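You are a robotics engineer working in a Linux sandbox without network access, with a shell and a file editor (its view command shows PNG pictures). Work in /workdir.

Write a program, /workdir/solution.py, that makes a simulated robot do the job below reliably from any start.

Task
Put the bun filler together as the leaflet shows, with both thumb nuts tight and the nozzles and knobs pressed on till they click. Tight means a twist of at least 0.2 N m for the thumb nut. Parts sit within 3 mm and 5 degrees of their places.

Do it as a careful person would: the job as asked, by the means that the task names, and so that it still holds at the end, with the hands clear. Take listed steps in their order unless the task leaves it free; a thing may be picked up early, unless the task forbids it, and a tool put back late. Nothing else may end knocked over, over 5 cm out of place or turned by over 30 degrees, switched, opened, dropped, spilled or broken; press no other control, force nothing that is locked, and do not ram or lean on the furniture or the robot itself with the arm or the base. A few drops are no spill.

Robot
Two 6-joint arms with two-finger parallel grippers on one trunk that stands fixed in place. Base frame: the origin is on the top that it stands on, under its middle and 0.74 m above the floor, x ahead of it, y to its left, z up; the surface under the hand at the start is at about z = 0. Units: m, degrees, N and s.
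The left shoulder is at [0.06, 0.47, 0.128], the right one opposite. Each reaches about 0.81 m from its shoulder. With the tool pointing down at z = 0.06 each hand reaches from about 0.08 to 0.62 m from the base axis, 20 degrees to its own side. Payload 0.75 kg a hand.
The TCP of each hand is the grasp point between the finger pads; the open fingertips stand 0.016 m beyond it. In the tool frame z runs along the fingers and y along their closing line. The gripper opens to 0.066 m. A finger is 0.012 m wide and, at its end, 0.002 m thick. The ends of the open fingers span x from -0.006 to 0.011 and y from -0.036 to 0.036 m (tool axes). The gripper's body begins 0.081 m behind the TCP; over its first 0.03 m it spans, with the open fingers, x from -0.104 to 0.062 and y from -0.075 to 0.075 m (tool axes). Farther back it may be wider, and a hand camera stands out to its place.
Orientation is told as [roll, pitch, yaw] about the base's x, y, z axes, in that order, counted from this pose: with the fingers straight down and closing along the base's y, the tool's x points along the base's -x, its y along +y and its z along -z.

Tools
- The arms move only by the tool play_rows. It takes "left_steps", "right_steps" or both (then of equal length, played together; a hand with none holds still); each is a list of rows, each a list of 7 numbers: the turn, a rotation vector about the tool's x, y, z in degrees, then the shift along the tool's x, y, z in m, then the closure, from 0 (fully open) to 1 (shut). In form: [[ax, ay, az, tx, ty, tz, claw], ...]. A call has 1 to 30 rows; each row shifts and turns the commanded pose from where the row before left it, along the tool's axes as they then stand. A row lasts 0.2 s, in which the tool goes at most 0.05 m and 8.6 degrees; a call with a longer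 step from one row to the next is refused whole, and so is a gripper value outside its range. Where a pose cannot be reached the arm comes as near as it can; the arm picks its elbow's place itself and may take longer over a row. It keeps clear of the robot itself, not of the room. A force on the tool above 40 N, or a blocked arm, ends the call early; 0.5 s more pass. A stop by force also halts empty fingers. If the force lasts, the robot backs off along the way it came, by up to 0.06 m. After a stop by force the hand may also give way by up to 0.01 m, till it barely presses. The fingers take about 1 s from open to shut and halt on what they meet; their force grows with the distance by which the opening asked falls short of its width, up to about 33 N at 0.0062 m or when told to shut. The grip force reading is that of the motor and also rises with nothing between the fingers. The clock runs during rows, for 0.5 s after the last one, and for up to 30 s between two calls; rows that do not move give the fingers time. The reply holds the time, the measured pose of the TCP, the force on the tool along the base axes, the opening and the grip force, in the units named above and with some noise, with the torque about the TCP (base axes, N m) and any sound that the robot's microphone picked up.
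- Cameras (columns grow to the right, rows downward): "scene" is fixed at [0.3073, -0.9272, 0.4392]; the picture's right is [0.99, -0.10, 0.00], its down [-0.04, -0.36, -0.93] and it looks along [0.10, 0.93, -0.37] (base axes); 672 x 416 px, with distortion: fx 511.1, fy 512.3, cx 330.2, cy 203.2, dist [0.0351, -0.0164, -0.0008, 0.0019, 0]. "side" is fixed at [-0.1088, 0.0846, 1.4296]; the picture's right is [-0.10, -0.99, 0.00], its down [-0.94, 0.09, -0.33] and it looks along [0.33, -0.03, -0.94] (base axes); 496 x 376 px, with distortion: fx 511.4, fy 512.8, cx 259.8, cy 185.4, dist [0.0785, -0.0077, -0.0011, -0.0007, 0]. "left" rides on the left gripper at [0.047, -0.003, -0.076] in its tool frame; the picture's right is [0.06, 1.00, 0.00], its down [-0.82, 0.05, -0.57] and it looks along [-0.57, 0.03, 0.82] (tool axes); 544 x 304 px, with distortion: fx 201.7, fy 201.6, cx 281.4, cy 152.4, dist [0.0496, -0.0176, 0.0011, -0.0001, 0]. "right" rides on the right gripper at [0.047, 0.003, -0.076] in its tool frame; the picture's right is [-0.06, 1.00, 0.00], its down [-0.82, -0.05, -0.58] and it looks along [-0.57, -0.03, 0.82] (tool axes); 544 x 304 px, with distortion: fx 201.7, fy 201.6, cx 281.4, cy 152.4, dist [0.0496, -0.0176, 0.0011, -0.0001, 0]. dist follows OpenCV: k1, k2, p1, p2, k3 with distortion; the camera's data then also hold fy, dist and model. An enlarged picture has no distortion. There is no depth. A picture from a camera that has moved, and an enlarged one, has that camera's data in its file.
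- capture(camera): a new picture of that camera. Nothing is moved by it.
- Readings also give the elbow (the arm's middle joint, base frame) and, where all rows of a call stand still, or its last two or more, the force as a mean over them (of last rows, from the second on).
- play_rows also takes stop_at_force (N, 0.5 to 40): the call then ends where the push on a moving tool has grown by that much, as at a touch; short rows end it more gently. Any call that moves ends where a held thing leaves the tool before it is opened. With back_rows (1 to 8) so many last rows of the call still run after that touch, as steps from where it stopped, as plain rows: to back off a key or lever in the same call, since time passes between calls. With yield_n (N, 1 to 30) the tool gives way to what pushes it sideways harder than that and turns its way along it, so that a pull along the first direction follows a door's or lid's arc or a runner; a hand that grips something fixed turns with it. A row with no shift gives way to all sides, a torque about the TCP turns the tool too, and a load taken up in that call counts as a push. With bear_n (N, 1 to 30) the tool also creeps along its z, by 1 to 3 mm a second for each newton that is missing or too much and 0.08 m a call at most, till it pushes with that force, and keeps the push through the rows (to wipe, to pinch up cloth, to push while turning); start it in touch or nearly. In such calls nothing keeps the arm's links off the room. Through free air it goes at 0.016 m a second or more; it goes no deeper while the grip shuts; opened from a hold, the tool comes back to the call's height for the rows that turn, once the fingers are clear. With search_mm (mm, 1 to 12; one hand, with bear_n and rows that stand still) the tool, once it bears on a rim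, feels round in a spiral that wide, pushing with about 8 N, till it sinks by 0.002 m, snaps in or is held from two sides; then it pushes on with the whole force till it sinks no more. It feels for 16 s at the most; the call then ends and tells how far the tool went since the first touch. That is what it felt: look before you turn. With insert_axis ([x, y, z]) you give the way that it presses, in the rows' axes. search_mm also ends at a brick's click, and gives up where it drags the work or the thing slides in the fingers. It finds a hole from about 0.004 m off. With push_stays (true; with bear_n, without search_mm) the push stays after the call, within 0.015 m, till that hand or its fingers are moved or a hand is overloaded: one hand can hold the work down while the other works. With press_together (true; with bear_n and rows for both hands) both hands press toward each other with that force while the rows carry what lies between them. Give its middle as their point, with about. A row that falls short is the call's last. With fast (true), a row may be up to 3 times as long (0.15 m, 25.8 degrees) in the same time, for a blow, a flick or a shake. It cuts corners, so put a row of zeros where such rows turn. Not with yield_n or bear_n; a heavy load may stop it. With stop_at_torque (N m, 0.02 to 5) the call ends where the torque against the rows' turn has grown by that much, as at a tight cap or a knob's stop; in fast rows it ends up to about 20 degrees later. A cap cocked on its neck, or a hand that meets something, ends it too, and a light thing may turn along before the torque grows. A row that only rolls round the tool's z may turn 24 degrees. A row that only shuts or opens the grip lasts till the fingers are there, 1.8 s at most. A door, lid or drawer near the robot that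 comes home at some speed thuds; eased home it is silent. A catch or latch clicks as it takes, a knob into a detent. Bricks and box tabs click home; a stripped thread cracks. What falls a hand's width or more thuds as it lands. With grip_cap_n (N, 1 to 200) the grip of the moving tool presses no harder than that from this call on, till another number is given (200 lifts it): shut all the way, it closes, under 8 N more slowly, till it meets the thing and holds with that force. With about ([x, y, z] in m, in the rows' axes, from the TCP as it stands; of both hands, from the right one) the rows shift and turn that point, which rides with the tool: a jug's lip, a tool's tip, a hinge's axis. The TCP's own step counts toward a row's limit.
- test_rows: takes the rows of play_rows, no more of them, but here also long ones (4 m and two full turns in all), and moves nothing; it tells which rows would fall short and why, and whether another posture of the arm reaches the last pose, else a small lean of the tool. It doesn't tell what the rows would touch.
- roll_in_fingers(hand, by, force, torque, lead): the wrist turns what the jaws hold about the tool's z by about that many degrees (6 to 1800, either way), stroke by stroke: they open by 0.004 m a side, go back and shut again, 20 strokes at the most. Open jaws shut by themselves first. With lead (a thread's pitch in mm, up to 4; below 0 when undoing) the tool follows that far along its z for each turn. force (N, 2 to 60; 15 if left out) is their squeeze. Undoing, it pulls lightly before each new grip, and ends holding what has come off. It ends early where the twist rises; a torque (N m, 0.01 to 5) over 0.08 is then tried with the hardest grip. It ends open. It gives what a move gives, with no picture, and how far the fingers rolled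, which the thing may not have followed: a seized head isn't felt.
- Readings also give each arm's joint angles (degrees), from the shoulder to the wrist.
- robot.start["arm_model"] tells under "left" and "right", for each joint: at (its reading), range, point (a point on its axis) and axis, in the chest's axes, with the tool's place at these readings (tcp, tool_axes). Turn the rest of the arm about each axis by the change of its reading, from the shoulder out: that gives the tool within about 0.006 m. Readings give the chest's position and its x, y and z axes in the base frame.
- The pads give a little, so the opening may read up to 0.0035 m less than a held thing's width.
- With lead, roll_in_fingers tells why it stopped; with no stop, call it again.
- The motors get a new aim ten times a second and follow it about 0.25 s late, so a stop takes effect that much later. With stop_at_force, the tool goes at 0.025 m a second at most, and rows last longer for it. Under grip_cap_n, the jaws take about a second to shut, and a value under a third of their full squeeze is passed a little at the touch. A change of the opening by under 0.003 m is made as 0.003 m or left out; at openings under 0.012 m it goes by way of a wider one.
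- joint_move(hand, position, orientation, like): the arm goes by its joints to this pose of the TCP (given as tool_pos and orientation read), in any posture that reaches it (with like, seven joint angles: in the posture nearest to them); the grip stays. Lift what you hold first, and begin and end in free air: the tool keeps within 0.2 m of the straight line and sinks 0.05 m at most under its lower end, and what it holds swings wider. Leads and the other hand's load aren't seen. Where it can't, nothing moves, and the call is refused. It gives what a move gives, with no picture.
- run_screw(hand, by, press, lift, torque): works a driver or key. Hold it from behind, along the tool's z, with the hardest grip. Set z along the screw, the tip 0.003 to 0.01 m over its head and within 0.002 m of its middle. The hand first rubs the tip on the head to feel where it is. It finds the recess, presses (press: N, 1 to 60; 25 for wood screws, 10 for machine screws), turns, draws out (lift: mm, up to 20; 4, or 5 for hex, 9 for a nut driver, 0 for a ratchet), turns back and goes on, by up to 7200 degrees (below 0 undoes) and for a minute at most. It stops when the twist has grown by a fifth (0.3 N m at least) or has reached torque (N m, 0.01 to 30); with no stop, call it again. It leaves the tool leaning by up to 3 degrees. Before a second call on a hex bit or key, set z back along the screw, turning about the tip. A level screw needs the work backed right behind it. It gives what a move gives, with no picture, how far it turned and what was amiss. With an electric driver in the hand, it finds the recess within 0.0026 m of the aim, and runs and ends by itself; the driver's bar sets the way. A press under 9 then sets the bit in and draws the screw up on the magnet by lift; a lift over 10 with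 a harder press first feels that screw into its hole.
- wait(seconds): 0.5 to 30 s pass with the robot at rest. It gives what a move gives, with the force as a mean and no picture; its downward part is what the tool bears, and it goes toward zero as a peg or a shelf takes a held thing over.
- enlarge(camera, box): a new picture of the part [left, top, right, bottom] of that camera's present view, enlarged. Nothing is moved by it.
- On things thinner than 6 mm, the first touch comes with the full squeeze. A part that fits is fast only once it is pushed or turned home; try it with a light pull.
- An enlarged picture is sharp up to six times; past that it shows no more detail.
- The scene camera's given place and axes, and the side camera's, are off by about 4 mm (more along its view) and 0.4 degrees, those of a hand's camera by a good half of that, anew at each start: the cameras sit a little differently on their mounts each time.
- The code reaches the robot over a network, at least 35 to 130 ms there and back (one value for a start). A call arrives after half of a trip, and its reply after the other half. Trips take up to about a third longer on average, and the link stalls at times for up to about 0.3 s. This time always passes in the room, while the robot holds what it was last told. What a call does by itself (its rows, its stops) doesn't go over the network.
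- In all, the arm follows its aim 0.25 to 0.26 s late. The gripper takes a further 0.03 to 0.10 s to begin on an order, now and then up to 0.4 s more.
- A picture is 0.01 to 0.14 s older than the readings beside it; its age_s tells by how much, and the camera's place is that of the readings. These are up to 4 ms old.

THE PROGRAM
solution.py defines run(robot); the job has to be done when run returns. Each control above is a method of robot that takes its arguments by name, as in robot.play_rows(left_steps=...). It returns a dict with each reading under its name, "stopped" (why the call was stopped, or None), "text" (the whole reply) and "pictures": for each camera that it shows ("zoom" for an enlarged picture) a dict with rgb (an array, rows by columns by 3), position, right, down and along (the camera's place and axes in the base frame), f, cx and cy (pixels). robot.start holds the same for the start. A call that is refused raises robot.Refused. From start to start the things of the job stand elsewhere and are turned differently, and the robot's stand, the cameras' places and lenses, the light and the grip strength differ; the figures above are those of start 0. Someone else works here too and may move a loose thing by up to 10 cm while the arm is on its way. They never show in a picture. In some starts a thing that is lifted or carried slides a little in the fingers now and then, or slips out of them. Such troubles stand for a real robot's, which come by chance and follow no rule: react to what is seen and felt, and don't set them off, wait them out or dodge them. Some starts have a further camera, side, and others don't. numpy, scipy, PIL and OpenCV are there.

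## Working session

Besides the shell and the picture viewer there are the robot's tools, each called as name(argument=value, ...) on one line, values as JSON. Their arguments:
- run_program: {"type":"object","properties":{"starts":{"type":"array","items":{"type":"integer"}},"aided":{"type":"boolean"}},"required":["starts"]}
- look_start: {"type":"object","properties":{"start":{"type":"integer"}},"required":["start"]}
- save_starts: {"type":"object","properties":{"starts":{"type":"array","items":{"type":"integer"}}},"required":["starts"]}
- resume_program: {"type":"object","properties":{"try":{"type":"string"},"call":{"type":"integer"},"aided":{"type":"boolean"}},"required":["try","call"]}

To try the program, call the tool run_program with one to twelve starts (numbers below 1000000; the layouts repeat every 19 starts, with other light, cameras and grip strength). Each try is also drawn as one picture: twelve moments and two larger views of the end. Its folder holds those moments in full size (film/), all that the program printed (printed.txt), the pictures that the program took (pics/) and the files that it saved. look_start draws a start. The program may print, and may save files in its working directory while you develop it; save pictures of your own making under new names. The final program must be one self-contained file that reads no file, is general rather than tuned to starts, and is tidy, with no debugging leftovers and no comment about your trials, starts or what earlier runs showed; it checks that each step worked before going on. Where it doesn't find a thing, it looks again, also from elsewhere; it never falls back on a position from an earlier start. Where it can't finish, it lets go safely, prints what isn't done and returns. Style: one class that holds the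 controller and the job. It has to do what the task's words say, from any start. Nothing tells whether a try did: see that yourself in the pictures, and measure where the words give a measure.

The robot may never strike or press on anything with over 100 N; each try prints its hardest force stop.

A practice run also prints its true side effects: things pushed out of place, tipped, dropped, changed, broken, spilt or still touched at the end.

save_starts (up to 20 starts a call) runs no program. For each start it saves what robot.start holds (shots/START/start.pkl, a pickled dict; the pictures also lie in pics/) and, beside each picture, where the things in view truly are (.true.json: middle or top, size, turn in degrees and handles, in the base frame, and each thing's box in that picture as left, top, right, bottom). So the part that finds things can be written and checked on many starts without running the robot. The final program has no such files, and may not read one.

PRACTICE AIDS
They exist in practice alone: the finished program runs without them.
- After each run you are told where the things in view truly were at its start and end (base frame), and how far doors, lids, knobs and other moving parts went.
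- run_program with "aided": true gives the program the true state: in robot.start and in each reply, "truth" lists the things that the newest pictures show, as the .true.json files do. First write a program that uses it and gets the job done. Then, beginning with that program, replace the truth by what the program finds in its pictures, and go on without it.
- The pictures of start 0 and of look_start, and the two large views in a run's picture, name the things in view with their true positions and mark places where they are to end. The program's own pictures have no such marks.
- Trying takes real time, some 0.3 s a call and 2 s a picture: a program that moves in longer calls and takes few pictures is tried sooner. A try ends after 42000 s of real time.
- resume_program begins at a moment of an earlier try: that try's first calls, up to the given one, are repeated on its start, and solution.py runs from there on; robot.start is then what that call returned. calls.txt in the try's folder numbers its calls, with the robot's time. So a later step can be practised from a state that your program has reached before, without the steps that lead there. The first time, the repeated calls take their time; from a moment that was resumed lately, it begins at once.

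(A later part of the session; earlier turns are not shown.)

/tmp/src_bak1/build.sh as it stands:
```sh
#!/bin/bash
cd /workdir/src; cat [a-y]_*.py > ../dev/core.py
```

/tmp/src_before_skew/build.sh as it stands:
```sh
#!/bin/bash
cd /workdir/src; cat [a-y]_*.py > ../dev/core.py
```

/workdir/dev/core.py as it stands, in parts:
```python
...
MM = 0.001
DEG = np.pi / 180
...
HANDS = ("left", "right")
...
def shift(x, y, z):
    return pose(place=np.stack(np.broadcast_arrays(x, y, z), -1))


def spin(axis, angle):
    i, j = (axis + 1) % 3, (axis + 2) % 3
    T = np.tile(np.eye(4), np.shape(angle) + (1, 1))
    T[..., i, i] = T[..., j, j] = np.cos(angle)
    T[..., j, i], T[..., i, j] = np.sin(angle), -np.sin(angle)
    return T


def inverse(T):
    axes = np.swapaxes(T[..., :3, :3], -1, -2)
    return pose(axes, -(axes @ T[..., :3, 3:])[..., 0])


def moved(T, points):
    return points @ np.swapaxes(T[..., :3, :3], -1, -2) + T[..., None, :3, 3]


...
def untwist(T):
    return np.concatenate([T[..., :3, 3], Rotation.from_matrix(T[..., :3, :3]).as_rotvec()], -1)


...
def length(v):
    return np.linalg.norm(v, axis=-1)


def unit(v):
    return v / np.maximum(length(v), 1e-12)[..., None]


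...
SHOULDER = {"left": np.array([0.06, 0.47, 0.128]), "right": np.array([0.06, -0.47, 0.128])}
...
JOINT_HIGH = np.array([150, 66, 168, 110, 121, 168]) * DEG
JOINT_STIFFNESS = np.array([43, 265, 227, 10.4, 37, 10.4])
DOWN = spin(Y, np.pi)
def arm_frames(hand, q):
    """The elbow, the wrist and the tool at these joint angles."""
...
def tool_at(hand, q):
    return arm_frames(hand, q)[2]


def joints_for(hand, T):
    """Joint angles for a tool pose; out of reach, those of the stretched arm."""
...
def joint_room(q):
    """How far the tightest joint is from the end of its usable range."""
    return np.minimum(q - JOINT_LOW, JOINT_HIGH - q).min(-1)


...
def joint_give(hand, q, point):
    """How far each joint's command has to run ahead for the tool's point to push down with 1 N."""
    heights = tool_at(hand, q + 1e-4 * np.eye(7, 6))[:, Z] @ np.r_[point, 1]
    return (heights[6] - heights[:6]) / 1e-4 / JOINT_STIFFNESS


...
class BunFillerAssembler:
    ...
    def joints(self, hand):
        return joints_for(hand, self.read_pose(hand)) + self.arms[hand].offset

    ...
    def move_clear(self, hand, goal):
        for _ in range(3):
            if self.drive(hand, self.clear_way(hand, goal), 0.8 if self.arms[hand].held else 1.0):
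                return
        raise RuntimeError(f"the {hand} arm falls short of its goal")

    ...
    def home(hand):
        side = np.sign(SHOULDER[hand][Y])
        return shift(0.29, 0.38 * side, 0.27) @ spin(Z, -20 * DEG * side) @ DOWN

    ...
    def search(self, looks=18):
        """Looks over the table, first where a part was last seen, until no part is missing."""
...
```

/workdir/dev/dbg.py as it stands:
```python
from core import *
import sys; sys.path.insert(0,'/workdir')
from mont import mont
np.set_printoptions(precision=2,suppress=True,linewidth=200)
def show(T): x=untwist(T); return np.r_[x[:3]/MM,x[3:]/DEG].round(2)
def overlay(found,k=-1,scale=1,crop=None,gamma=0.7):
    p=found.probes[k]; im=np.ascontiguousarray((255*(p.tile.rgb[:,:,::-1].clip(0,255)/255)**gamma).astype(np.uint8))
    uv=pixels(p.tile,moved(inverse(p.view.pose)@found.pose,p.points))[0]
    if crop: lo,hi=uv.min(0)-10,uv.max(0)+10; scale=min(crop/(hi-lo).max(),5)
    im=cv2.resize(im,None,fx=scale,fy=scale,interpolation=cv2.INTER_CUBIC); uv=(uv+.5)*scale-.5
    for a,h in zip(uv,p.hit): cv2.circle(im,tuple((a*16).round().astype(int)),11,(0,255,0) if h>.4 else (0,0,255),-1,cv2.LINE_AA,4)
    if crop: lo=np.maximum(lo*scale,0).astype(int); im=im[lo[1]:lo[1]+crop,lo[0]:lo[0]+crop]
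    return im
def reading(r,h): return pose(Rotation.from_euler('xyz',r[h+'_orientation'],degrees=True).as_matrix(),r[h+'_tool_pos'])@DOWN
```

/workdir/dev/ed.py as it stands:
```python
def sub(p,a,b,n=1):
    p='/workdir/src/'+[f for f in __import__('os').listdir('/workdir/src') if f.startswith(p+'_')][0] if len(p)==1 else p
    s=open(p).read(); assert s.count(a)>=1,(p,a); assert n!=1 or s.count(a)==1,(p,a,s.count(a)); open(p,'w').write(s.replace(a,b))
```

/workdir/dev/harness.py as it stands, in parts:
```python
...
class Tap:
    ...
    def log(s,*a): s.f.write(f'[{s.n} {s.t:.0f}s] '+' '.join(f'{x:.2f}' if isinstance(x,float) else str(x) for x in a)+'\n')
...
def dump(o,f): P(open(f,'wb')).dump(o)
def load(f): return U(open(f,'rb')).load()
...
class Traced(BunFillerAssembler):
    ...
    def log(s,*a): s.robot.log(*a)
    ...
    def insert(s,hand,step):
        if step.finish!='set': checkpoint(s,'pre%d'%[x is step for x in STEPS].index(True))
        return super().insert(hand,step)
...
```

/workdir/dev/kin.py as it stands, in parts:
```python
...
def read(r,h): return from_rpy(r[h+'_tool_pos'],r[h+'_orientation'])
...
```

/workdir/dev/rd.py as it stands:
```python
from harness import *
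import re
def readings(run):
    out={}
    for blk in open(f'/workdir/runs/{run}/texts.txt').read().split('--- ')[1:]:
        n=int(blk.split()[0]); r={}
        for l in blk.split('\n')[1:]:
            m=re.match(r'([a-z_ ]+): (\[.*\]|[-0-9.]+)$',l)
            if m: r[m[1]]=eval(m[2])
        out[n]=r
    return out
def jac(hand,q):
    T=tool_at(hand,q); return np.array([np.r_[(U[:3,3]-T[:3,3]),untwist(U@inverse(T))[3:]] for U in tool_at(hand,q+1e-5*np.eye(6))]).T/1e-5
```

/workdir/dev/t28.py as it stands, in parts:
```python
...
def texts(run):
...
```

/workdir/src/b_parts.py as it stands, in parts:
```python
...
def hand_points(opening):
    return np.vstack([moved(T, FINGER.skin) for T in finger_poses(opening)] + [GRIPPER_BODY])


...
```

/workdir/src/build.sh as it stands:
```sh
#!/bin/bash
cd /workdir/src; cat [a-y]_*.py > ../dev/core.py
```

```bash
cd /workdir; ./lg 042 40 | grep -E "turn |PRESS" | head -70; grep -n "JOINT_STIFF\|10\.4" dev/*.py | grep -v core.py | head
```

```text
[144 232s] PRESS 16 False 6:0.4,0.1,0.5/10 8:0.4,0.1,0.6/10 11:0.3,-0.1,0.4/11 14:0.3,-0.2,0.5/13 16:0.4,-0.2,0.5/15 0:0.2,-0.1,0.1/11
[174 269s] PRESS 16 False 6:0.1,-0.9,1.6/6 8:-0.1,-0.7,-0.2/15 11:-0.1,-0.7,-0.3/14 14:-0.2,-0.6,-0.5/12 16:-0.3,-0.7,-1.4/14 0:-0.2,-0.5,-1.1/10
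[212 322s] PRESS 16 False 6:-0.1,-0.6,0.8/8 8:-0.1,-0.6,0.4/10 11:-0.2,-0.8,0.4/12 14:-0.2,-0.9,0.4/14 16:-0.7,-1.1,0.1/23 0:-0.7,-0.8,-0.1/12
[242 364s] PRESS 16 False 6:-0.4,-1.0,2.3/7 8:-0.4,-1.1,2.3/11 11:-0.5,-1.2,2.2/12 14:-0.5,-1.2,2.1/15 16:-0.5,-1.3,2.0/15 0:-0.4,-1.1,0.8/5
[266 391s] PRESS 6 False 6:-0.7,-0.9,-0.2/5 0:-0.8,-0.8,-0.3/9
[291 424s] PRESS 6 False 6:-0.7,0.6,-0.8/4 0:-0.6,0.6,-0.7/-0
[336 488s] PRESS 6 False 6:0.6,-0.6,-0.0/8 0:0.6,-0.5,0.0/3
[390 561s] turn 1 [-0.1 -1.8 -2.9] twist 0.10 windup 0.61
[419 593s] turn 7 [-0. -0.7 2.9] twist -0.01 windup 0.37
[444 619s] turn 13 [0.5 -0.8 -1.1] twist 0.03 windup 0.73
[468 644s] turn 19 [0.4 -0.8 -2.1] twist -0.04 windup 0.41
[492 669s] turn 25 [0.4 -0.8 -3.7] twist 0.02 windup 0.58
[516 694s] turn 31 [0.5 -0.5 -3.2] twist 0.02 windup 0.39
[542 721s] turn 37 [0.1 -1. 3.1] twist 0.02 windup 0.17
[568 748s] turn 43 [0.2 -1.4 -1.7] twist 0.01 windup 0.73
[588 769s] turn 48 [0.8 -1.1 -2.9] twist 0.39 windup 1.89
[592 773s] turn 49 [0.5 -1.1 -3.] twist 0.43 windup 1.53
[659 859s] turn 1 [4.1 2.4 -3.2] twist 0.07 windup 0.86
[682 890s] turn 6 [3. 1.5 3.8] twist 0.11 windup 1.01
[687 896s] turn 7 [3.9 1.1 -0.9] twist 0.07 windup 0.26
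[713 931s] turn 13 [4.2 2.6 -4.] twist 0.02 windup 0.76
[736 961s] turn 18 [2.6 2.9 0.4] twist 0.17 windup 0.95
[740 966s] turn 19 [3.2 1.4 4.8] twist 0.10 windup 0.25
[745 973s] turn 20 [3.5 3.2 -1.] twist 0.22 windup 1.84
[749 978s] turn 21 [3.2 -2.3 -1.] twist 0.41 windup 2.07
[754 983s] turn 22 [1.4 2.7 0.5] twist 0.38 windup 1.81
[802 1058s] PRESS 16 False 6:0.2,-2.1,0.6/9 8:0.3,-2.3,0.6/12 11:0.3,-2.3,0.7/14 14:0.2,-2.3,0.6/22 16:0.2,-2.4,0.7/20 0:0.2,-2.0,0.5/9
[840 1118s] PRESS 16 False 6:0.4,-0.2,-0.4/6 8:-0.1,-1.2,-0.4/9 11:-0.0,-2.3,-0.2/10 14:0.1,-2.6,-0.1/14 16:0.2,-3.1,-0.1/16 0:0.3,-0.3,-0.9/12
[873 1161s] PRESS 16 False 6:0.5,0.2,-1.0/8 8:0.5,0.2,-1.2/14 11:0.5,0.1,-1.2/16 14:0.6,-0.0,-1.2/19 16:0.6,-0.0,-1.2/16 0:0.6,0.2,-1.4/10
[903 1200s] PRESS 16 False 6:0.7,0.5,-1.4/6 8:0.7,0.3,-1.4/10 11:0.7,0.2,-1.4/13 14:0.6,-0.0,-1.5/12 16:0.6,-0.1,-1.5/16 0:0.5,0.2,-1.7/6
[946 1262s] PRESS 6 False 6:0.7,-2.0,0.9/8 0:0.3,-2.1,0.8/4
[973 1301s] PRESS 28 True 6:-0.8,-1.9,1.9/12 9:-0.8,-1.9,1.7/12 12:-0.9,-2.3,1.4/12 14:-0.9,-2.4,1.1/22 17:-1.1,-2.3,0.6/17 0:-0.6,-1.2,0.3/10
[1000 1339s] PRESS 28 True 6:0.7,-1.2,2.0/9 9:1.0,-1.8,1.9/16 12:0.2,-2.5,1.2/12 0:0.5,0.4,0.7/8
[1060 1433s] PRESS 28 True 6:0.6,-0.2,3.8/14 9:0.5,-2.5,2.9/16 12:1.2,-3.9,0.7/21 14:1.3,-4.0,0.7/16 0:0.3,-3.0,0.4/8
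[1113 1510s] PRESS 28 False 6:1.5,5.5,1.5/12 9:1.9,6.9,0.7/16 12:2.6,7.6,0.6/16 14:3.1,8.0,0.6/27 17:3.7,9.8,-1.1/24 20:4.6,12.0,-3.3/29 22:6.0,17.2,-7.0/34 25:5.7,17.4,-6.0/0 0:2.5,13.2,-5.4/-3
[1191 1624s] PRESS 24 False 6:0.2,-3.8,2.2/10 9:0.2,-4.4,1.8/13 12:0.3,-5.1,1.8/18 15:0.8,-6.5,1.9/21 18:0.9,-7.6,2.0/20 21:1.5,-8.8,2.4/26 24:0.3,-9.5,2.0/26 0:1.0,-1.5,1.8/12
dev/t49.py:9:        print(n,'%.0f'%p,'dq',(q-q0)/DEG,'defl',tau/JOINT_STIFFNESS/DEG,'grip',((T-T0)@GRIP)[:3,3]/MM,'rot',untwist(T@inverse(T0))[3:]/DEG)
```

```bash
cd /workdir; cat > dev/t51.py <<'E'
from rd import *
rows=[]
for run in ('042_start40','042_start32','041_start16','030_start1'):
  try: R=readings(run)
  except Exception as e: print(run,e); continue
  st=load(f'/workdir/runs/{run}/ck_end.pkl')['st']; txt=open(f'/workdir/runs/{run}/texts.txt').read()
  for m in re.finditer(r'\[(\d+) \d+s\] +PRESS (\d+) (\w+) (.*)',open(f'/workdir/runs/{run}/log.txt').read()):
    n=int(m[1]); F=int(m[2]); items=m[4].split(); pushes=np.linspace(6,F,int(F/3.1))[:len(items)-1]
    if len(pushes)<3: continue
    hand=re.search(rf'--- {n} play_rows \{{.(left|right)',txt)[1]; off=st['arms'][hand].offset
    ns=range(n-len(pushes),n); out=[]
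    for k,p in zip(ns,pushes):
        r=R[k]
        if 'stopped in' in txt.split(f'--- {k} ')[1].split('--- ')[0]: break
        q=joints_for(hand,reading(r,hand))
        if k==ns[0]: q0=q; give=joint_give(hand,q+off,np.array([0,0,.03]))
        c=tool_at(hand,q0+p*give); c=shift(*(0.2*MM*p*unit((c[:3,3]-SHOULDER[hand])[:2])),0)@c
        out.append(np.r_[p,joints_for(hand,c)-q,jac(hand,q).T@np.r_[r[hand+'_force'],r[hand+'_torque']],q,r[hand+'_force']])
    o=np.array(out); sl=np.array([np.polyfit(o[:,0],o[:,j],1)[0] for j in range(1,22)])
    rows.append(np.r_[give,sl])
    print(run[:3],n,hand[0],len(o),'q4 %4.0f'%(q0[3]/DEG),'give4 %5.2f'%(give[3]/DEG),'lag/N',(sl[:5]/DEG).round(3),'tau/N',sl[6:11].round(3),'F/N',sl[18:].round(2))
r=np.array(rows)
for j in range(5):
    lag,tau=r[:,6+j],-r[:,12+j]; print(j+1,'K',lag@tau/(lag@lag),tau@tau/(lag@tau))
E
python dev/t51.py
```

```text
042 144 r 5 q4   -1 give4 -0.01 lag/N [-0.01  0.14  0.04  0.02  0.  ] tau/N [-0.06 -0.25  0.1  -0.    0.22] F/N [-0.73 -0.94  0.55]
042 174 l 5 q4   -1 give4 -0.00 lag/N [-0.    0.06  0.18  0.01 -0.06] tau/N [-0.05 -0.23  0.14 -0.02  0.25] F/N [-0.98  1.12  0.5 ]
042 212 r 5 q4   -3 give4  0.02 lag/N [-0.    0.12  0.11  0.03 -0.02] tau/N [-0.08 -0.95 -0.92 -0.05 -0.42] F/N [1.55 1.28 1.42]
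042 242 r 5 q4    2 give4 -0.08 lag/N [-0.02  0.17  0.04 -0.01  0.12] tau/N [ 0.06 -0.55 -0.44  0.02 -0.18] F/N [0.4  0.55 0.78]
042 802 r 5 q4   -0 give4 -0.03 lag/N [ 0.    0.17  0.01 -0.03  0.1 ] tau/N [-0.   -0.7  -0.64  0.03 -0.23] F/N [0.65 0.7  1.28]
042 840 r 5 q4    7 give4 -0.17 lag/N [-0.03  0.16  0.08 -0.06  0.05] tau/N [ 0.12 -0.57 -0.41  0.07 -0.12] F/N [0.02 0.36 0.94]
042 873 r 5 q4   -0 give4 -0.03 lag/N [ 0.    0.18 -0.02 -0.02  0.14] tau/N [-0.05 -0.48 -0.33  0.   -0.07] F/N [0.16 0.05 0.86]
042 903 r 5 q4    7 give4 -0.17 lag/N [-0.02  0.16  0.06 -0.09  0.11] tau/N [ 0.07 -0.56 -0.56  0.07 -0.26] F/N [0.54 0.84 0.91]
042 973 r 5 q4   -0 give4 -0.03 lag/N [-0.    0.17 -0.01 -0.03  0.12] tau/N [ 0.04 -0.44 -0.18  0.02  0.04] F/N [-0.39 -0.31  0.72]
042 1000 r 3 q4   10 give4 -0.21 lag/N [-0.05  0.17  0.05 -0.03  0.1 ] tau/N [ 0.1  -0.38 -0.24  0.04 -0.06] F/N [-0.15  0.04  0.58]
042 1060 r 4 q4   13 give4 -0.30 lag/N [-0.05  0.14  0.03 -0.08  0.06] tau/N [ 0.22 -0.21  0.03  0.08  0.13] F/N [-0.81 -0.23  0.4 ]
042 1113 l 7 q4  -45 give4  0.75 lag/N [0.09 0.18 0.09 0.23 0.06] tau/N [-0.17 -0.84 -0.69 -0.21 -0.23] F/N [ 0.56 -1.    1.29]
042 1191 r 7 q4    7 give4 -0.17 lag/N [-0.01  0.13  0.14 -0.06 -0.04] tau/N [ 0.06 -0.51 -0.24  0.07  0.04] F/N [-0.24 -0.1   0.89]
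042 150 r 5 q4   -5 give4  0.00 lag/N [ 0.    0.12  0.05 -0.01 -0.02] tau/N [ 0.   -0.27  0.1  -0.    0.21] F/N [-0.74 -0.88  0.62]
042 182 r 5 q4   -4 give4 -0.00 lag/N [ 0.01  0.14  0.03 -0.04  0.12] tau/N [-0.04 -0.13 -0.15 -0.01 -0.09] F/N [0.18 0.08 0.15]
042 210 r 5 q4   -4 give4 -0.01 lag/N [ 0.    0.09  0.06 -0.02  0.03] tau/N [ 0.02 -0.47 -0.49 -0.01 -0.17] F/N [0.45 0.7  0.84]
042 253 r 5 q4   -4 give4 -0.01 lag/N [ 0.    0.09  0.01 -0.01 -0.  ] tau/N [ 0.04 -0.27  0.04  0.01  0.14] F/N [-0.55 -0.54  0.66]
042 871 r 5 q4   -5 give4  0.02 lag/N [-0.    0.12  0.07  0.01  0.02] tau/N [-0.04 -0.44 -0.17 -0.02  0.06] F/N [-0.24 -0.38  0.8 ]
042 934 r 5 q4   -4 give4 -0.00 lag/N [-0.    0.17 -0.04 -0.    0.08] tau/N [-0.   -0.09  0.16  0.01  0.15] F/N [-0.69 -0.73  0.09]
042 964 r 5 q4   -5 give4  0.01 lag/N [-0.    0.15  0.02  0.01  0.06] tau/N [-0.04 -0.54 -0.48 -0.03 -0.16] F/N [0.5  0.49 1.  ]
042 994 r 5 q4   -5 give4  0.00 lag/N [0.   0.13 0.03 0.01 0.02] tau/N [ 0.   -0.86 -0.64 -0.02 -0.07] F/N [0.35 0.38 1.82]
042 1118 r 3 q4   -1 give4 -0.08 lag/N [-0.02  0.14 -0.02 -0.05  0.06] tau/N [ 0.06 -0.12  0.07  0.04  0.09] F/N [-0.56 -0.42  0.11]
041 173 r 5 q4   -2 give4  0.00 lag/N [ 0.    0.11  0.06  0.01 -0.03] tau/N [ 0.01 -0.39 -0.04  0.02  0.15] F/N [-0.55 -0.59  0.79]
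041 202 r 5 q4   -2 give4 -0.01 lag/N [-0.01  0.14 -0.01  0.    0.03] tau/N [ 0.06 -0.48 -0.29  0.01 -0.01] F/N [0.   0.19 0.96]
041 233 r 5 q4   -2 give4 -0.00 lag/N [ 0.    0.12  0.03 -0.   -0.03] tau/N [ 0.07 -0.37  0.08  0.01  0.26] F/N [-0.8  -0.88  0.89]
041 261 r 5 q4   -2 give4 -0.00 lag/N [ 0.01  0.08  0.05 -0.03 -0.05] tau/N [-0.01 -0.4  -0.1   0.    0.13] F/N [-0.29 -0.36  0.98]
041 728 r 5 q4   -3 give4  0.02 lag/N [-0.01  0.13  0.06  0.02 -0.01] tau/N [ 0.03 -0.29  0.01  0.    0.14] F/N [-0.59 -0.58  0.52]
041 764 r 5 q4   -2 give4 -0.01 lag/N [-0.01  0.13  0.05  0.01  0.01] tau/N [-0.01 -0.53 -0.38  0.   -0.02] F/N [0.2  0.18 1.15]
041 795 r 5 q4    1 give4 -0.07 lag/N [-0.02  0.13  0.07 -0.01  0.06] tau/N [ 0.04 -0.47 -0.29  0.02 -0.07] F/N [-0.1  -0.03  0.78]
041 825 r 5 q4   -2 give4 -0.00 lag/N [-0.01  0.14  0.03  0.01  0.02] tau/N [ 0.02 -0.55 -0.32  0.04  0.01] F/N [-0.04 -0.01  1.12]
041 880 r 6 q4   -3 give4  0.03 lag/N [0.   0.12 0.03 0.01 0.04] tau/N [-0.02 -0.27 -0.18 -0.01 -0.03] F/N [ 0.04 -0.01  0.51]
041 966 r 3 q4   -4 give4  0.05 lag/N [-0.02  0.09  0.03  0.05 -0.01] tau/N [ 0.03 -0.27 -0.14  0.01  0.03] F/N [-0.09  0.    0.6 ]
041 1024 r 6 q4   -4 give4  0.05 lag/N [-0.    0.1   0.02  0.03  0.03] tau/N [ 0.01 -0.21  0.01  0.    0.09] F/N [-0.38 -0.41  0.44]
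041 1052 l 5 q4   -5 give4 -0.01 lag/N [-0.    0.14  0.05 -0.    0.03] tau/N [-0.06 -0.13  0.14  0.02  0.16] F/N [-0.8   0.72  0.05]
1 K 136.28880210288682 222.53103796751262
2 K 176.4339845992792 218.7606054305279
3 K 176.8174027957918 605.6637754482589
4 K 48.691979249996336 58.29692078395779
5 K 56.342545261905414 362.02579327285343
```

View /workdir/runs/042_start32/film.png

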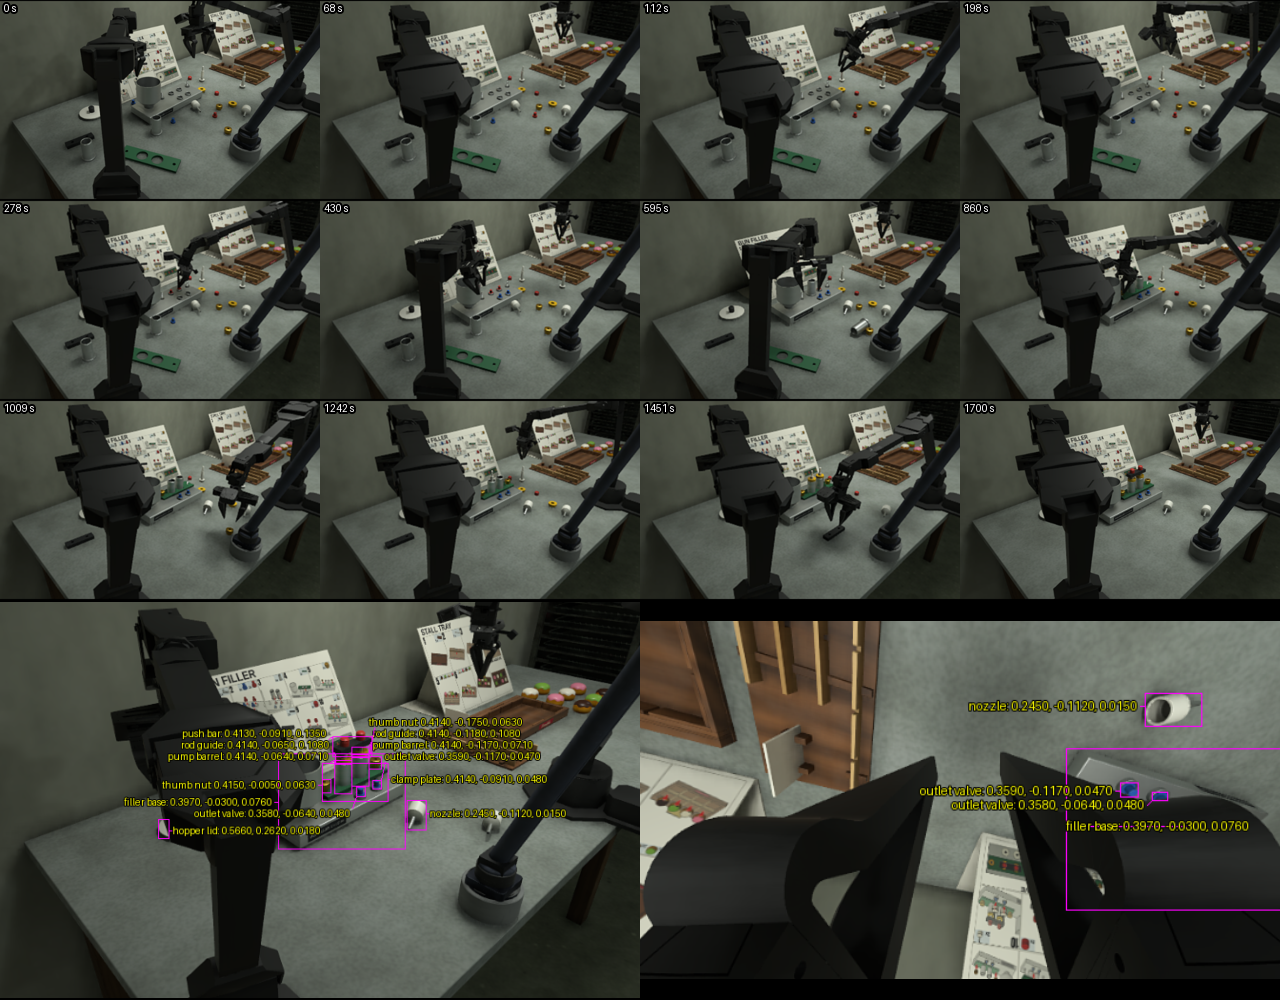

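```bash
cd /workdir; grep -h -o "out of reach.*" runs/04[12]*/texts.txt runs/03*/texts.txt | cut -c1-260 | sed 's/[0-9.]\+/N/g' | sort | uniq -c | sort -rn | head; grep -l test_rows dev/*.py; ./lg 042 32 | sed -n '/STEP 16/,$p' | head -60 | cut -c1-220
```

```text
     22 out of reach, approached as far as the arm can: row N (row N: joint N, N at its end (N is at the shoulder); short by N m and N degrees)
     14 out of reach, approached as far as the arm can: row N (row N: the arm would meet the robot's body; short by N m and N degrees)
      7 out of reach, approached as far as the arm can: row N (row N: joint N at its end (N is at the shoulder); short by N m and N degrees)
      6 out of reach, approached as far as the arm can: row N (row N: the arm is stretched; short by N m and N degrees)
      3 out of reach, approached as far as the arm can: row N (row N: joint N, N, N at its end (N is at the shoulder); short by N m and N degrees)
      2 out of reach, approached as far as the arm can: row N (row N: the arm would meet the other arm; short by N m and N degrees)
[1124 1592s] STEP 16 nozzle
[1124 1592s] PLAN nozzle [306. -104. 18.] left 50/-40 cost 17.5 to [205. 50. 0.] 0s
[1124 1592s] PLAN nozzle [125. -235. 17.] right -40/50 cost 18.1 to [205. 50. 0.] 0s
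[1124 1592s] PICK nozzle left [306. -104. 18.] cost 17.49 slant 0.00 lean 50.00
[1128 1604s] locate seek q0.09 e125 [2.7 10.1 15.6 2.7 -0.2 -0.]
[1128 1604s] PRINT Setback: the nozzle is not where it was
[1131 1608s] STEP 16 nozzle
[1136 1616s] SPOT right [244. -131. 300.] 4s 1 looks ['nozzle']
[1136 1616s] MISSING []
[1136 1616s] PLAN nozzle [125. -235. 17.] right -40/50 cost 18.1 to [205. 50. 0.] 0s
[1136 1616s] PLAN nozzle [255. -142. 24.] right -5/15 cost 19.9 to [255. -234. 18.] 1s
[1136 1616s] PICK nozzle right [125. -235. 17.] cost 18.11 slant 0.00 lean -40.00
[1139 1628s] locate seek q0.70 e159 [-0.2 -1.9 4.1 -0.6 -0.3 0.]
[1140 1630s] settle True 1 [-1. 1.3 -2.]
[1141 1630s] locate seek q0.65 e195 [-0.1 0.3 0. 0. -0.2 -0.]
[1143 1632s] PRINT Setback: the right hand does not get to its place
[1146 1635s] STEP 16 nozzle
[1146 1635s] PLAN nozzle [125. -231. 18.] right -40/50 cost 19.3 to [205. 50. 0.] 0s
[1146 1635s] PLAN nozzle [255. -142. 24.] right -5/15 cost 19.9 to [255. -234. 18.] 1s
[1146 1635s] PICK nozzle right [125. -231. 18.] cost 19.28 slant 0.00 lean -40.00
[1150 1639s] locate seek q0.70 e162 [0.5 0.1 -0.1 0. -0.3 -0.]
[1153 1644s] settle True 3 [-0.2 -0.1 1.2]
[1154 1644s] locate seek q0.64 e184 [-0.2 -0.2 -0.1 -0.1 -0.2 -0.]
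[1156 1646s] PRINT Setback: the right hand does not get to its place
[1159 1650s] STEP 16 nozzle
[1159 1650s] PLAN nozzle [125. -231. 18.] right -40/50 cost 19.2 to [205. 50. 0.] 0s
[1159 1650s] PLAN nozzle [255. -142. 24.] right -5/15 cost 19.9 to [255. -234. 18.] 1s
[1159 1650s] PICK nozzle right [125. -231. 18.] cost 19.21 slant 0.00 lean -40.00
[1162 1654s] locate seek q0.72 e160 [-0. 0.1 0.3 0.1 -0.3 0.]
[1164 1657s] settle True 2 [0.7 0.4 -1.1]
[1165 1657s] locate seek q0.64 e191 [0.6 -0.2 -0.4 -0. -0.2 -0.]
[1167 1659s] PRINT Setback: the right hand does not get to its place
[1170 1662s] STEP 16 nozzle
[1170 1662s] PLAN nozzle [125. -231. 18.] right -40/50 cost 19.1 to [205. 50. 0.] 0s
[1170 1662s] PLAN nozzle [255. -142. 24.] right -5/15 cost 19.9 to [255. -234. 18.] 1s
[1170 1662s] PICK nozzle right [125. -231. 18.] cost 19.14 slant 0.00 lean -40.00
[1173 1666s] locate seek q0.69 e154 [0.3 0.2 0.2 -0. -0.2 -0.]
[1174 1668s] settle True 1 [0.8 1.1 -0.5]
[1175 1668s] locate seek q0.65 e191 [-0.1 0.1 -0. 0. -0.3 -0.]
[1177 1670s] PRINT Setback: the right hand does not get to its place
[1180 1673s] STEP 16 nozzle
[1180 1673s] PLAN nozzle [125. -231. 18.] right -40/50 cost 19.2 to [205. 50. 0.] 0s
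[1180 1673s] PLAN nozzle [255. -142. 24.] right -5/15 cost 19.9 to [255. -234. 18.] 1s
[1180 1673s] PICK nozzle right [125. -231. 18.] cost 19.23 slant 0.00 lean -40.00
[1183 1677s] locate seek q0.71 e154 [0.6 0.1 -0.1 0.1 -0.3 -0.]
[1184 1679s] settle True 1 [-0.4 0.9 0.7]
[1185 1679s] locate seek q0.65 e186 [-0.3 -0.2 0.2 -0.1 -0.2 -0.]
[1187 1681s] PRINT Setback: the right hand does not get to its place
[1190 1684s] STEP 16 nozzle
[1190 1684s] PLAN nozzle [125. -231. 18.] right -40/50 cost 19.3 to [205. 50. 0.] 0s
[1190 1684s] PLAN nozzle [255. -142. 24.] right -5/15 cost 19.9 to [255. -234. 18.] 1s
[1190 1684s] PICK nozzle right [125. -231. 18.] cost 19.27 slant 0.00 lean -40.00
[1193 1688s] locate seek q0.70 e154 [0.7 -0. -0. 0.1 -0.3 -0.]
[1194 1690s] settle True 1 [-0.1 0.3 0.1]
[1195 1690s] locate seek q0.65 e187 [-0.2 0. -0.1 0. -0.2 -0.]
[1197 1692s] PRINT Setback: the right hand does not get to its place
[1197 1692s] FAILED 16
[1202 1700s] checkpoint end
```

```bash
cd /workdir; cat > dev/exp5.py <<'E'
from harness import *
def mast_gap(hand,q):
    elbow,wrist,tool=arm_frames(hand,q); c=moved(tool,hand_points(.03))
    return (length(c[...,:2])).min(-1), length(c[...,:2]-SHOULDER[hand][:2]).min(-1)
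def go(robot):
    s=BunFillerAssembler(robot); out=[]; r=np.random.default_rng(1)
    for h in HANDS: s.move_clear(h,s.home(h))
    for hand in HANDS:
      for mode,N in (('mast',220),('own',60),('other',60)):
        n=0; side=np.sign(SHOULDER[hand][1])
        while n<N:
            p=r.uniform((0.0,-.45,.01),(.45,.45,.32)); 
            if r.random()<.5: p[2]=r.uniform(.01,.08)
            T=shift(*p)@spin(Z,r.uniform(0,6.283))@spin(Y,r.uniform(-50,50)*DEG)@DOWN; q=joints_for(hand,T)
            if joint_room(q)<3*DEG or length(tool_at(hand,q)[:3,3]-p)>1e-3: continue
            m,o=mast_gap(hand,q); w=arm_frames(hand,q)[1][:3,3]
            if mode=='mast' and not .03<m<.14: continue
            if mode=='own' and not (.08<o<.2): continue
            if mode=='other' and not (min(length(p[:2]-s.home(HANDS[hand=='left'])[:2,3]),length(w[:2]-s.home(HANDS[hand=='left'])[:2,3]))<.25): continue
            q0=s.joints(hand); qs=q0+np.linspace(0,1,13)[1:,None]*(q-q0); Ts=[s.arms[hand].command,*tool_at(hand,qs)]
            rows=[]
            for a,b in zip(Ts,Ts[1:]):
                x=untwist(inverse(a)@b); rows.append([*(x[3:]/DEG).round(2),*x[:3].round(4),0.5])
            try: t=robot.test_rows(**{hand+'_steps':np.array(rows).tolist()})['text']
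            except robot.Refused as e: t='REFUSED '+str(e)
            out.append((hand,mode,qs,t)); n+=1
    pickle.dump(out,open('map.pkl','wb'))
    for o in out[:12]: print(o[3])
E
cat > solution.py <<'E'
import sys; sys.path.insert(0,'/workdir/dev')
from exp5 import *
def run(robot): go(robot)
E
PYTHONPATH=dev:$PYTHONPATH python - <<'E'
from ed import *
sub('a','JOINT_STIFFNESS = np.array([43, 265, 227, 10.4, 37, 10.4])','JOINT_STIFFNESS = np.array([130, 265, 227, 50, 45, 15])')
E
bash src/build.sh
```

```text
(no output)
```

run_program(starts=[0], aided=true)

```text
start 0: the program ran to its end; ended at 66 s after 682 calls; force stops 0; side effects: none; picture: runs/043_start0/film.png
truly, at the start (base frame, m): filler base middle [0.404, 0.005, 0.076], turned -90.0 degrees; inlet valve middle [0.282, 0.111, 0.011], turned -2.0 degrees; outlet valve middle [0.475, -0.188, 0.011], turned 172.0 degrees; pump barrel middle [0.193, 0.233, 0.035], turned -137.0 degrees; piston middle [0.638, -0.284, 0.044], turned 81.0 degrees; rod guide middle [0.47, -0.263, 0.008], turned 119.0 degrees; inlet valve middle [0.323, -0.285, 0.011], turned 68.0 degrees; outlet valve middle [0.444, -0.332, 0.011], turned -169.0 degrees; pump barrel middle [0.245, 0.395, 0.035], turned -36.0 degrees; piston middle [0.156, -0.262, 0.044], turned -156.0 degrees; rod guide middle [0.513, -0.074, 0.008], turned -97.0 degrees; clamp plate middle [0.17, 0.075, 0.005], turned 67.0 degrees; push bar middle [0.381, 0.266, 0.007], turned -153.0 degrees; hopper lid middle [0.585, 0.338, 0.018], turned 109.0 degrees; thumb nut middle [0.34, -0.228, 0.011], turned 26.0 degrees; nozzle middle [0.169, -0.168, 0.018], turned 114.0 degrees
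truly, at the end (base frame, m): filler base middle [0.404, 0.005, 0.076], turned -90.0 degrees; inlet valve middle [0.282, 0.111, 0.011], turned -2.0 degrees; outlet valve middle [0.475, -0.188, 0.011], turned 172.0 degrees; pump barrel middle [0.193, 0.233, 0.035], turned -137.0 degrees; piston middle [0.638, -0.284, 0.044], turned 81.0 degrees; rod guide middle [0.47, -0.263, 0.008], turned 119.0 degrees; inlet valve middle [0.323, -0.285, 0.011], turned 68.0 degrees; outlet valve middle [0.444, -0.332, 0.011], turned -169.0 degrees; pump barrel middle [0.245, 0.395, 0.035], turned -36.0 degrees; piston middle [0.156, -0.262, 0.044], turned -156.0 degrees; rod guide middle [0.513, -0.074, 0.008], turned -97.0 degrees; clamp plate middle [0.17, 0.075, 0.005], turned 67.0 degrees; push bar middle [0.381, 0.266, 0.007], turned -153.0 degrees; hopper lid middle [0.585, 0.338, 0.018], turned 109.0 degrees; thumb nut middle [0.34, -0.228, 0.011], turned 26.0 degrees; nozzle middle [0.169, -0.168, 0.018], turned 114.0 degrees
every row is in reach
every row is in reach
every row is in reach
left hand would fall short: row 12 (row 12: the arm would meet the robot's body; short by 0.04 m and 5.0 degrees; no clear posture reaches the last pose from here)
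every row is in reach
every row is in reach
every row is in reach
every row is in reach
every row is in reach
every row is in reach
every row is in reach
every row is in reach
```

```bash
cd /workdir; cat > dev/t52.py <<'E'
from harness import *
import re,collections
out=pickle.load(open('/workdir/runs/043_start0/map.pkl','rb'))
print(collections.Counter((h,m,re.sub(r'[-0-9.]+','N',t)[:0]+','.join(sorted(set(re.findall(r"row \d+: ([a-z' ]+)",t))))) for h,m,qs,t in out))
for h,m,qs,t in out:
    if 'short' in t: print(h,m,(tool_at(h,qs[-1])[:3,3]/MM).round(),(qs[-1]/DEG).round(),t[27:210])
E
python dev/t52.py | cut -c1-330 | head -70
```

```text
Counter({('left', 'mast', ''): 211, ('right', 'mast', ''): 211, ('left', 'other', ''): 60, ('right', 'other', ''): 60, ('right', 'own', ''): 55, ('left', 'own', ''): 54, ('left', 'mast', "the arm would meet the robot's body"): 9, ('right', 'mast', "the arm would meet the robot's body"): 9, ('left', 'own', "the arm would meet the
left mast [ 51. -31.  39.] [-76.  27. 104. -65.  45. 109.]  row 12 (row 12: the arm would meet the robot's body; short by 0.04 m and 5.0 degrees; no clear posture reaches the last pose from here)
left mast [11. 91. 39.] [-114.   17.  112.   39.   60.   62.]  row 12 (row 12: the arm would meet the robot's body; short by 0.022 m and 7.0 degrees; no clear posture reaches the last pose from here)
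left mast [40. 64. 22.] [-73.  33.  96. -43.  79. -46.]  row 12 (row 12: the arm would meet the robot's body; short by 0.028 m and 3.0 degrees; no clear posture reaches the last pose from here)
left mast [116. -94.  14.] [ -99.   51.   63.   50.   73. -107.]  row 12 (row 12: the arm would meet the robot's body; short by 0.059 m and 5.0 degrees; no clear posture reaches the last pose from here; it does with the tool turned by [3.0, 15.0, 0
left mast [   4. -132.   28.] [-95.  58.  34.  -1.  83.  12.]  row 12 (row 12: the arm would meet the robot's body; short by 0.004 m and 0.0 degrees; no clear posture reaches the last pose from here; it does with the tool turned by [-14.0, 4.0, 
left mast [ 4. 78. 25.] [-82.  18. 115. -43.  52. 112.]  row 12 (row 12: the arm would meet the robot's body; short by 0.032 m and 7.0 degrees; no clear posture reaches the last pose from here)
left mast [55. 50. 68.] [-106.    7.  128.   77.   34. -112.]  row 12 (row 12: the arm would meet the robot's body; short by 0.008 m and 1.0 degrees; no clear posture reaches the last pose from here; it does with the tool turned by [-5.0, 9.0, -
left mast [ 62. -34.  42.] [-81.  31.  85. -27.  60.  87.]  row 12 (row 12: the arm would meet the robot's body; short by 0.019 m and 4.0 degrees; no clear posture reaches the last pose from here)
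left mast [  9. -83.  78.] [-92.  56.  29.  -9. 102. 128.]  row 12 (row 12: the arm would meet the robot's body; short by 0.025 m and 6.0 degrees; no clear posture reaches the last pose from here)
left own [229. 425.  30.] [ -51.  -15.  156.   39.   55. -133.]  row 12 (row 12: the arm would meet the robot's body; short by 0.019 m and 5.0 degrees; no clear posture reaches the last pose from here; it does with the tool turned by [7.0, 10.0, 8
left own [ 50. 325.  80.] [-56. -18. 148. -27.  78. 145.]  row 12 (row 12: the arm would meet the robot's body; short by 0.012 m and 6.0 degrees; no clear posture reaches the last pose from here)
left own [197. 415.  88.] [ -32.  -30.  146.    8.   71. -135.]  row 12 (row 12: the arm would meet the robot's body; short by 0.004 m and 2.0 degrees; no clear posture reaches the last pose from here; it does with the tool turned by [-25.0, 17.0,
left own [ 74. 326.  19.] [-60.  -9. 151. -21.  60. -29.]  row 12 (row 12: the arm would meet the robot's body; short by 0.027 m and 3.0 degrees; no clear posture reaches the last pose from here; it does with the tool turned by [12.0, 7.0, -
left own [194. 348.  35.] [-53. -24. 154.  13.  46. -72.]  row 12 (row 12: the arm would meet the robot's body; short by 0.007 m and 1.0 degrees; no clear posture reaches the last pose from here; it does with the tool turned by [-3.0, 15.0, 
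left own [154. 342.  15.] [-35. -14. 153. -19.  51. -46.]  row 11, 12 (row 11: the arm would meet the robot's body; short by 0.005 m and 1.0 degrees; no clear posture reaches the last pose from here; it does with the tool turned by [13.0, 6.
right mast [ 33. 200.  79.] [ 97.  55.  36. -19.  63.  39.] : row 12 (row 12: the arm would meet the robot's body; short by 0.022 m and 1.0 degrees; another posture of the arm reaches the last pose)
right mast [ 32. -76.  46.] [  79.   23.  101.   32.   72. -125.] : row 12 (row 12: the arm would meet the robot's body; short by 0.017 m and 5.0 degrees; no clear posture reaches the last pose from here)
right mast [ 33. -61.  48.] [ 83.  13. 114.  31.  46.  97.] : row 12 (row 12: the arm would meet the robot's body; short by 0.012 m and 2.0 degrees; no clear posture reaches the last pose from here; it does with the tool turned by [28.0, 7.0, 
right mast [ 22. -55.  80.] [ 79.  18. 103.  39.  68.  68.] : row 12 (row 12: the arm would meet the robot's body; short by 0.02 m and 3.0 degrees; no clear posture reaches the last pose from here)
right mast [  29. -110.   19.] [109.  19. 111. -29.  63. -53.] : row 12 (row 12: the arm would meet the robot's body; short by 0.021 m and 6.0 degrees; no clear posture reaches the last pose from here; it does with the tool turned by [13.0, 0.0, 
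right mast [  27. -202.   22.] [ 98.  25. 107.  -2.  89.  -2.] : row 12 (row 12: the arm would meet the robot's body; short by 0.027 m and 6.0 degrees; no clear posture reaches the last pose from here; it does with the tool turned by [9.0, 10.0, 
right mast [47. 56. 29.] [  79.   38.   79.   41.   64. -102.] : row 12 (row 12: the arm would meet the robot's body; short by 0.036 m and 6.0 degrees; no clear posture reaches the last pose from here)
right mast [ 22. -55.  36.] [107.  12. 121. -49.  35. -90.] : row 12 (row 12: the arm would meet the robot's body; short by 0.05 m and 16.0 degrees; no clear posture reaches the last pose from here)
right mast [  9. 198.  86.] [ 102.   50.   47.  -36.   55. -122.] : row 12 (row 12: the arm would meet the robot's body; short by 0.083 m and 17.0 degrees; no clear posture reaches the last pose from here; it does with the tool turned by [11.0, 19.0
right own [  65. -332.   80.] [ 57.  -2. 139.  21.  89.  18.] : row 12 (row 12: the arm would meet the robot's body; short by 0.011 m and 2.0 degrees; no clear posture reaches the last pose from here; it does with the tool turned by [-17.0, -10.
right own [ 168. -359.   45.] [ 12. -13. 150.  28.  67.  36.] : row 12 (row 12: the arm would meet the robot's body; short by 0.02 m and 7.0 degrees; no clear posture reaches the last pose from here; it does with the tool turned by [-19.0, 16.0,
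right own [  51. -332.   67.] [109. -17. 145. -11.  74. 158.] : row 12 (row 12: the arm would meet the robot's body; short by 0.016 m and 4.0 degrees; no clear posture reaches the last pose from here; it does with the tool turned by [-20.0, 19.0
right own [ 160. -415.   15.] [ 47. -10. 153. -12.  61. -16.] : row 11, 12 (row 11: the arm would meet the robot's body; short by 0.012 m and 3.0 degrees; no clear posture reaches the last pose from here)
right own [  88. -306.   34.] [ 79. -23. 153.   1.  50.  80.] : row 12 (row 12: the arm would meet the robot's body; short by 0.004 m and 0.0 degrees; no clear posture reaches the last pose from here; it does with the tool turned by [-15.0, 0.0,
```

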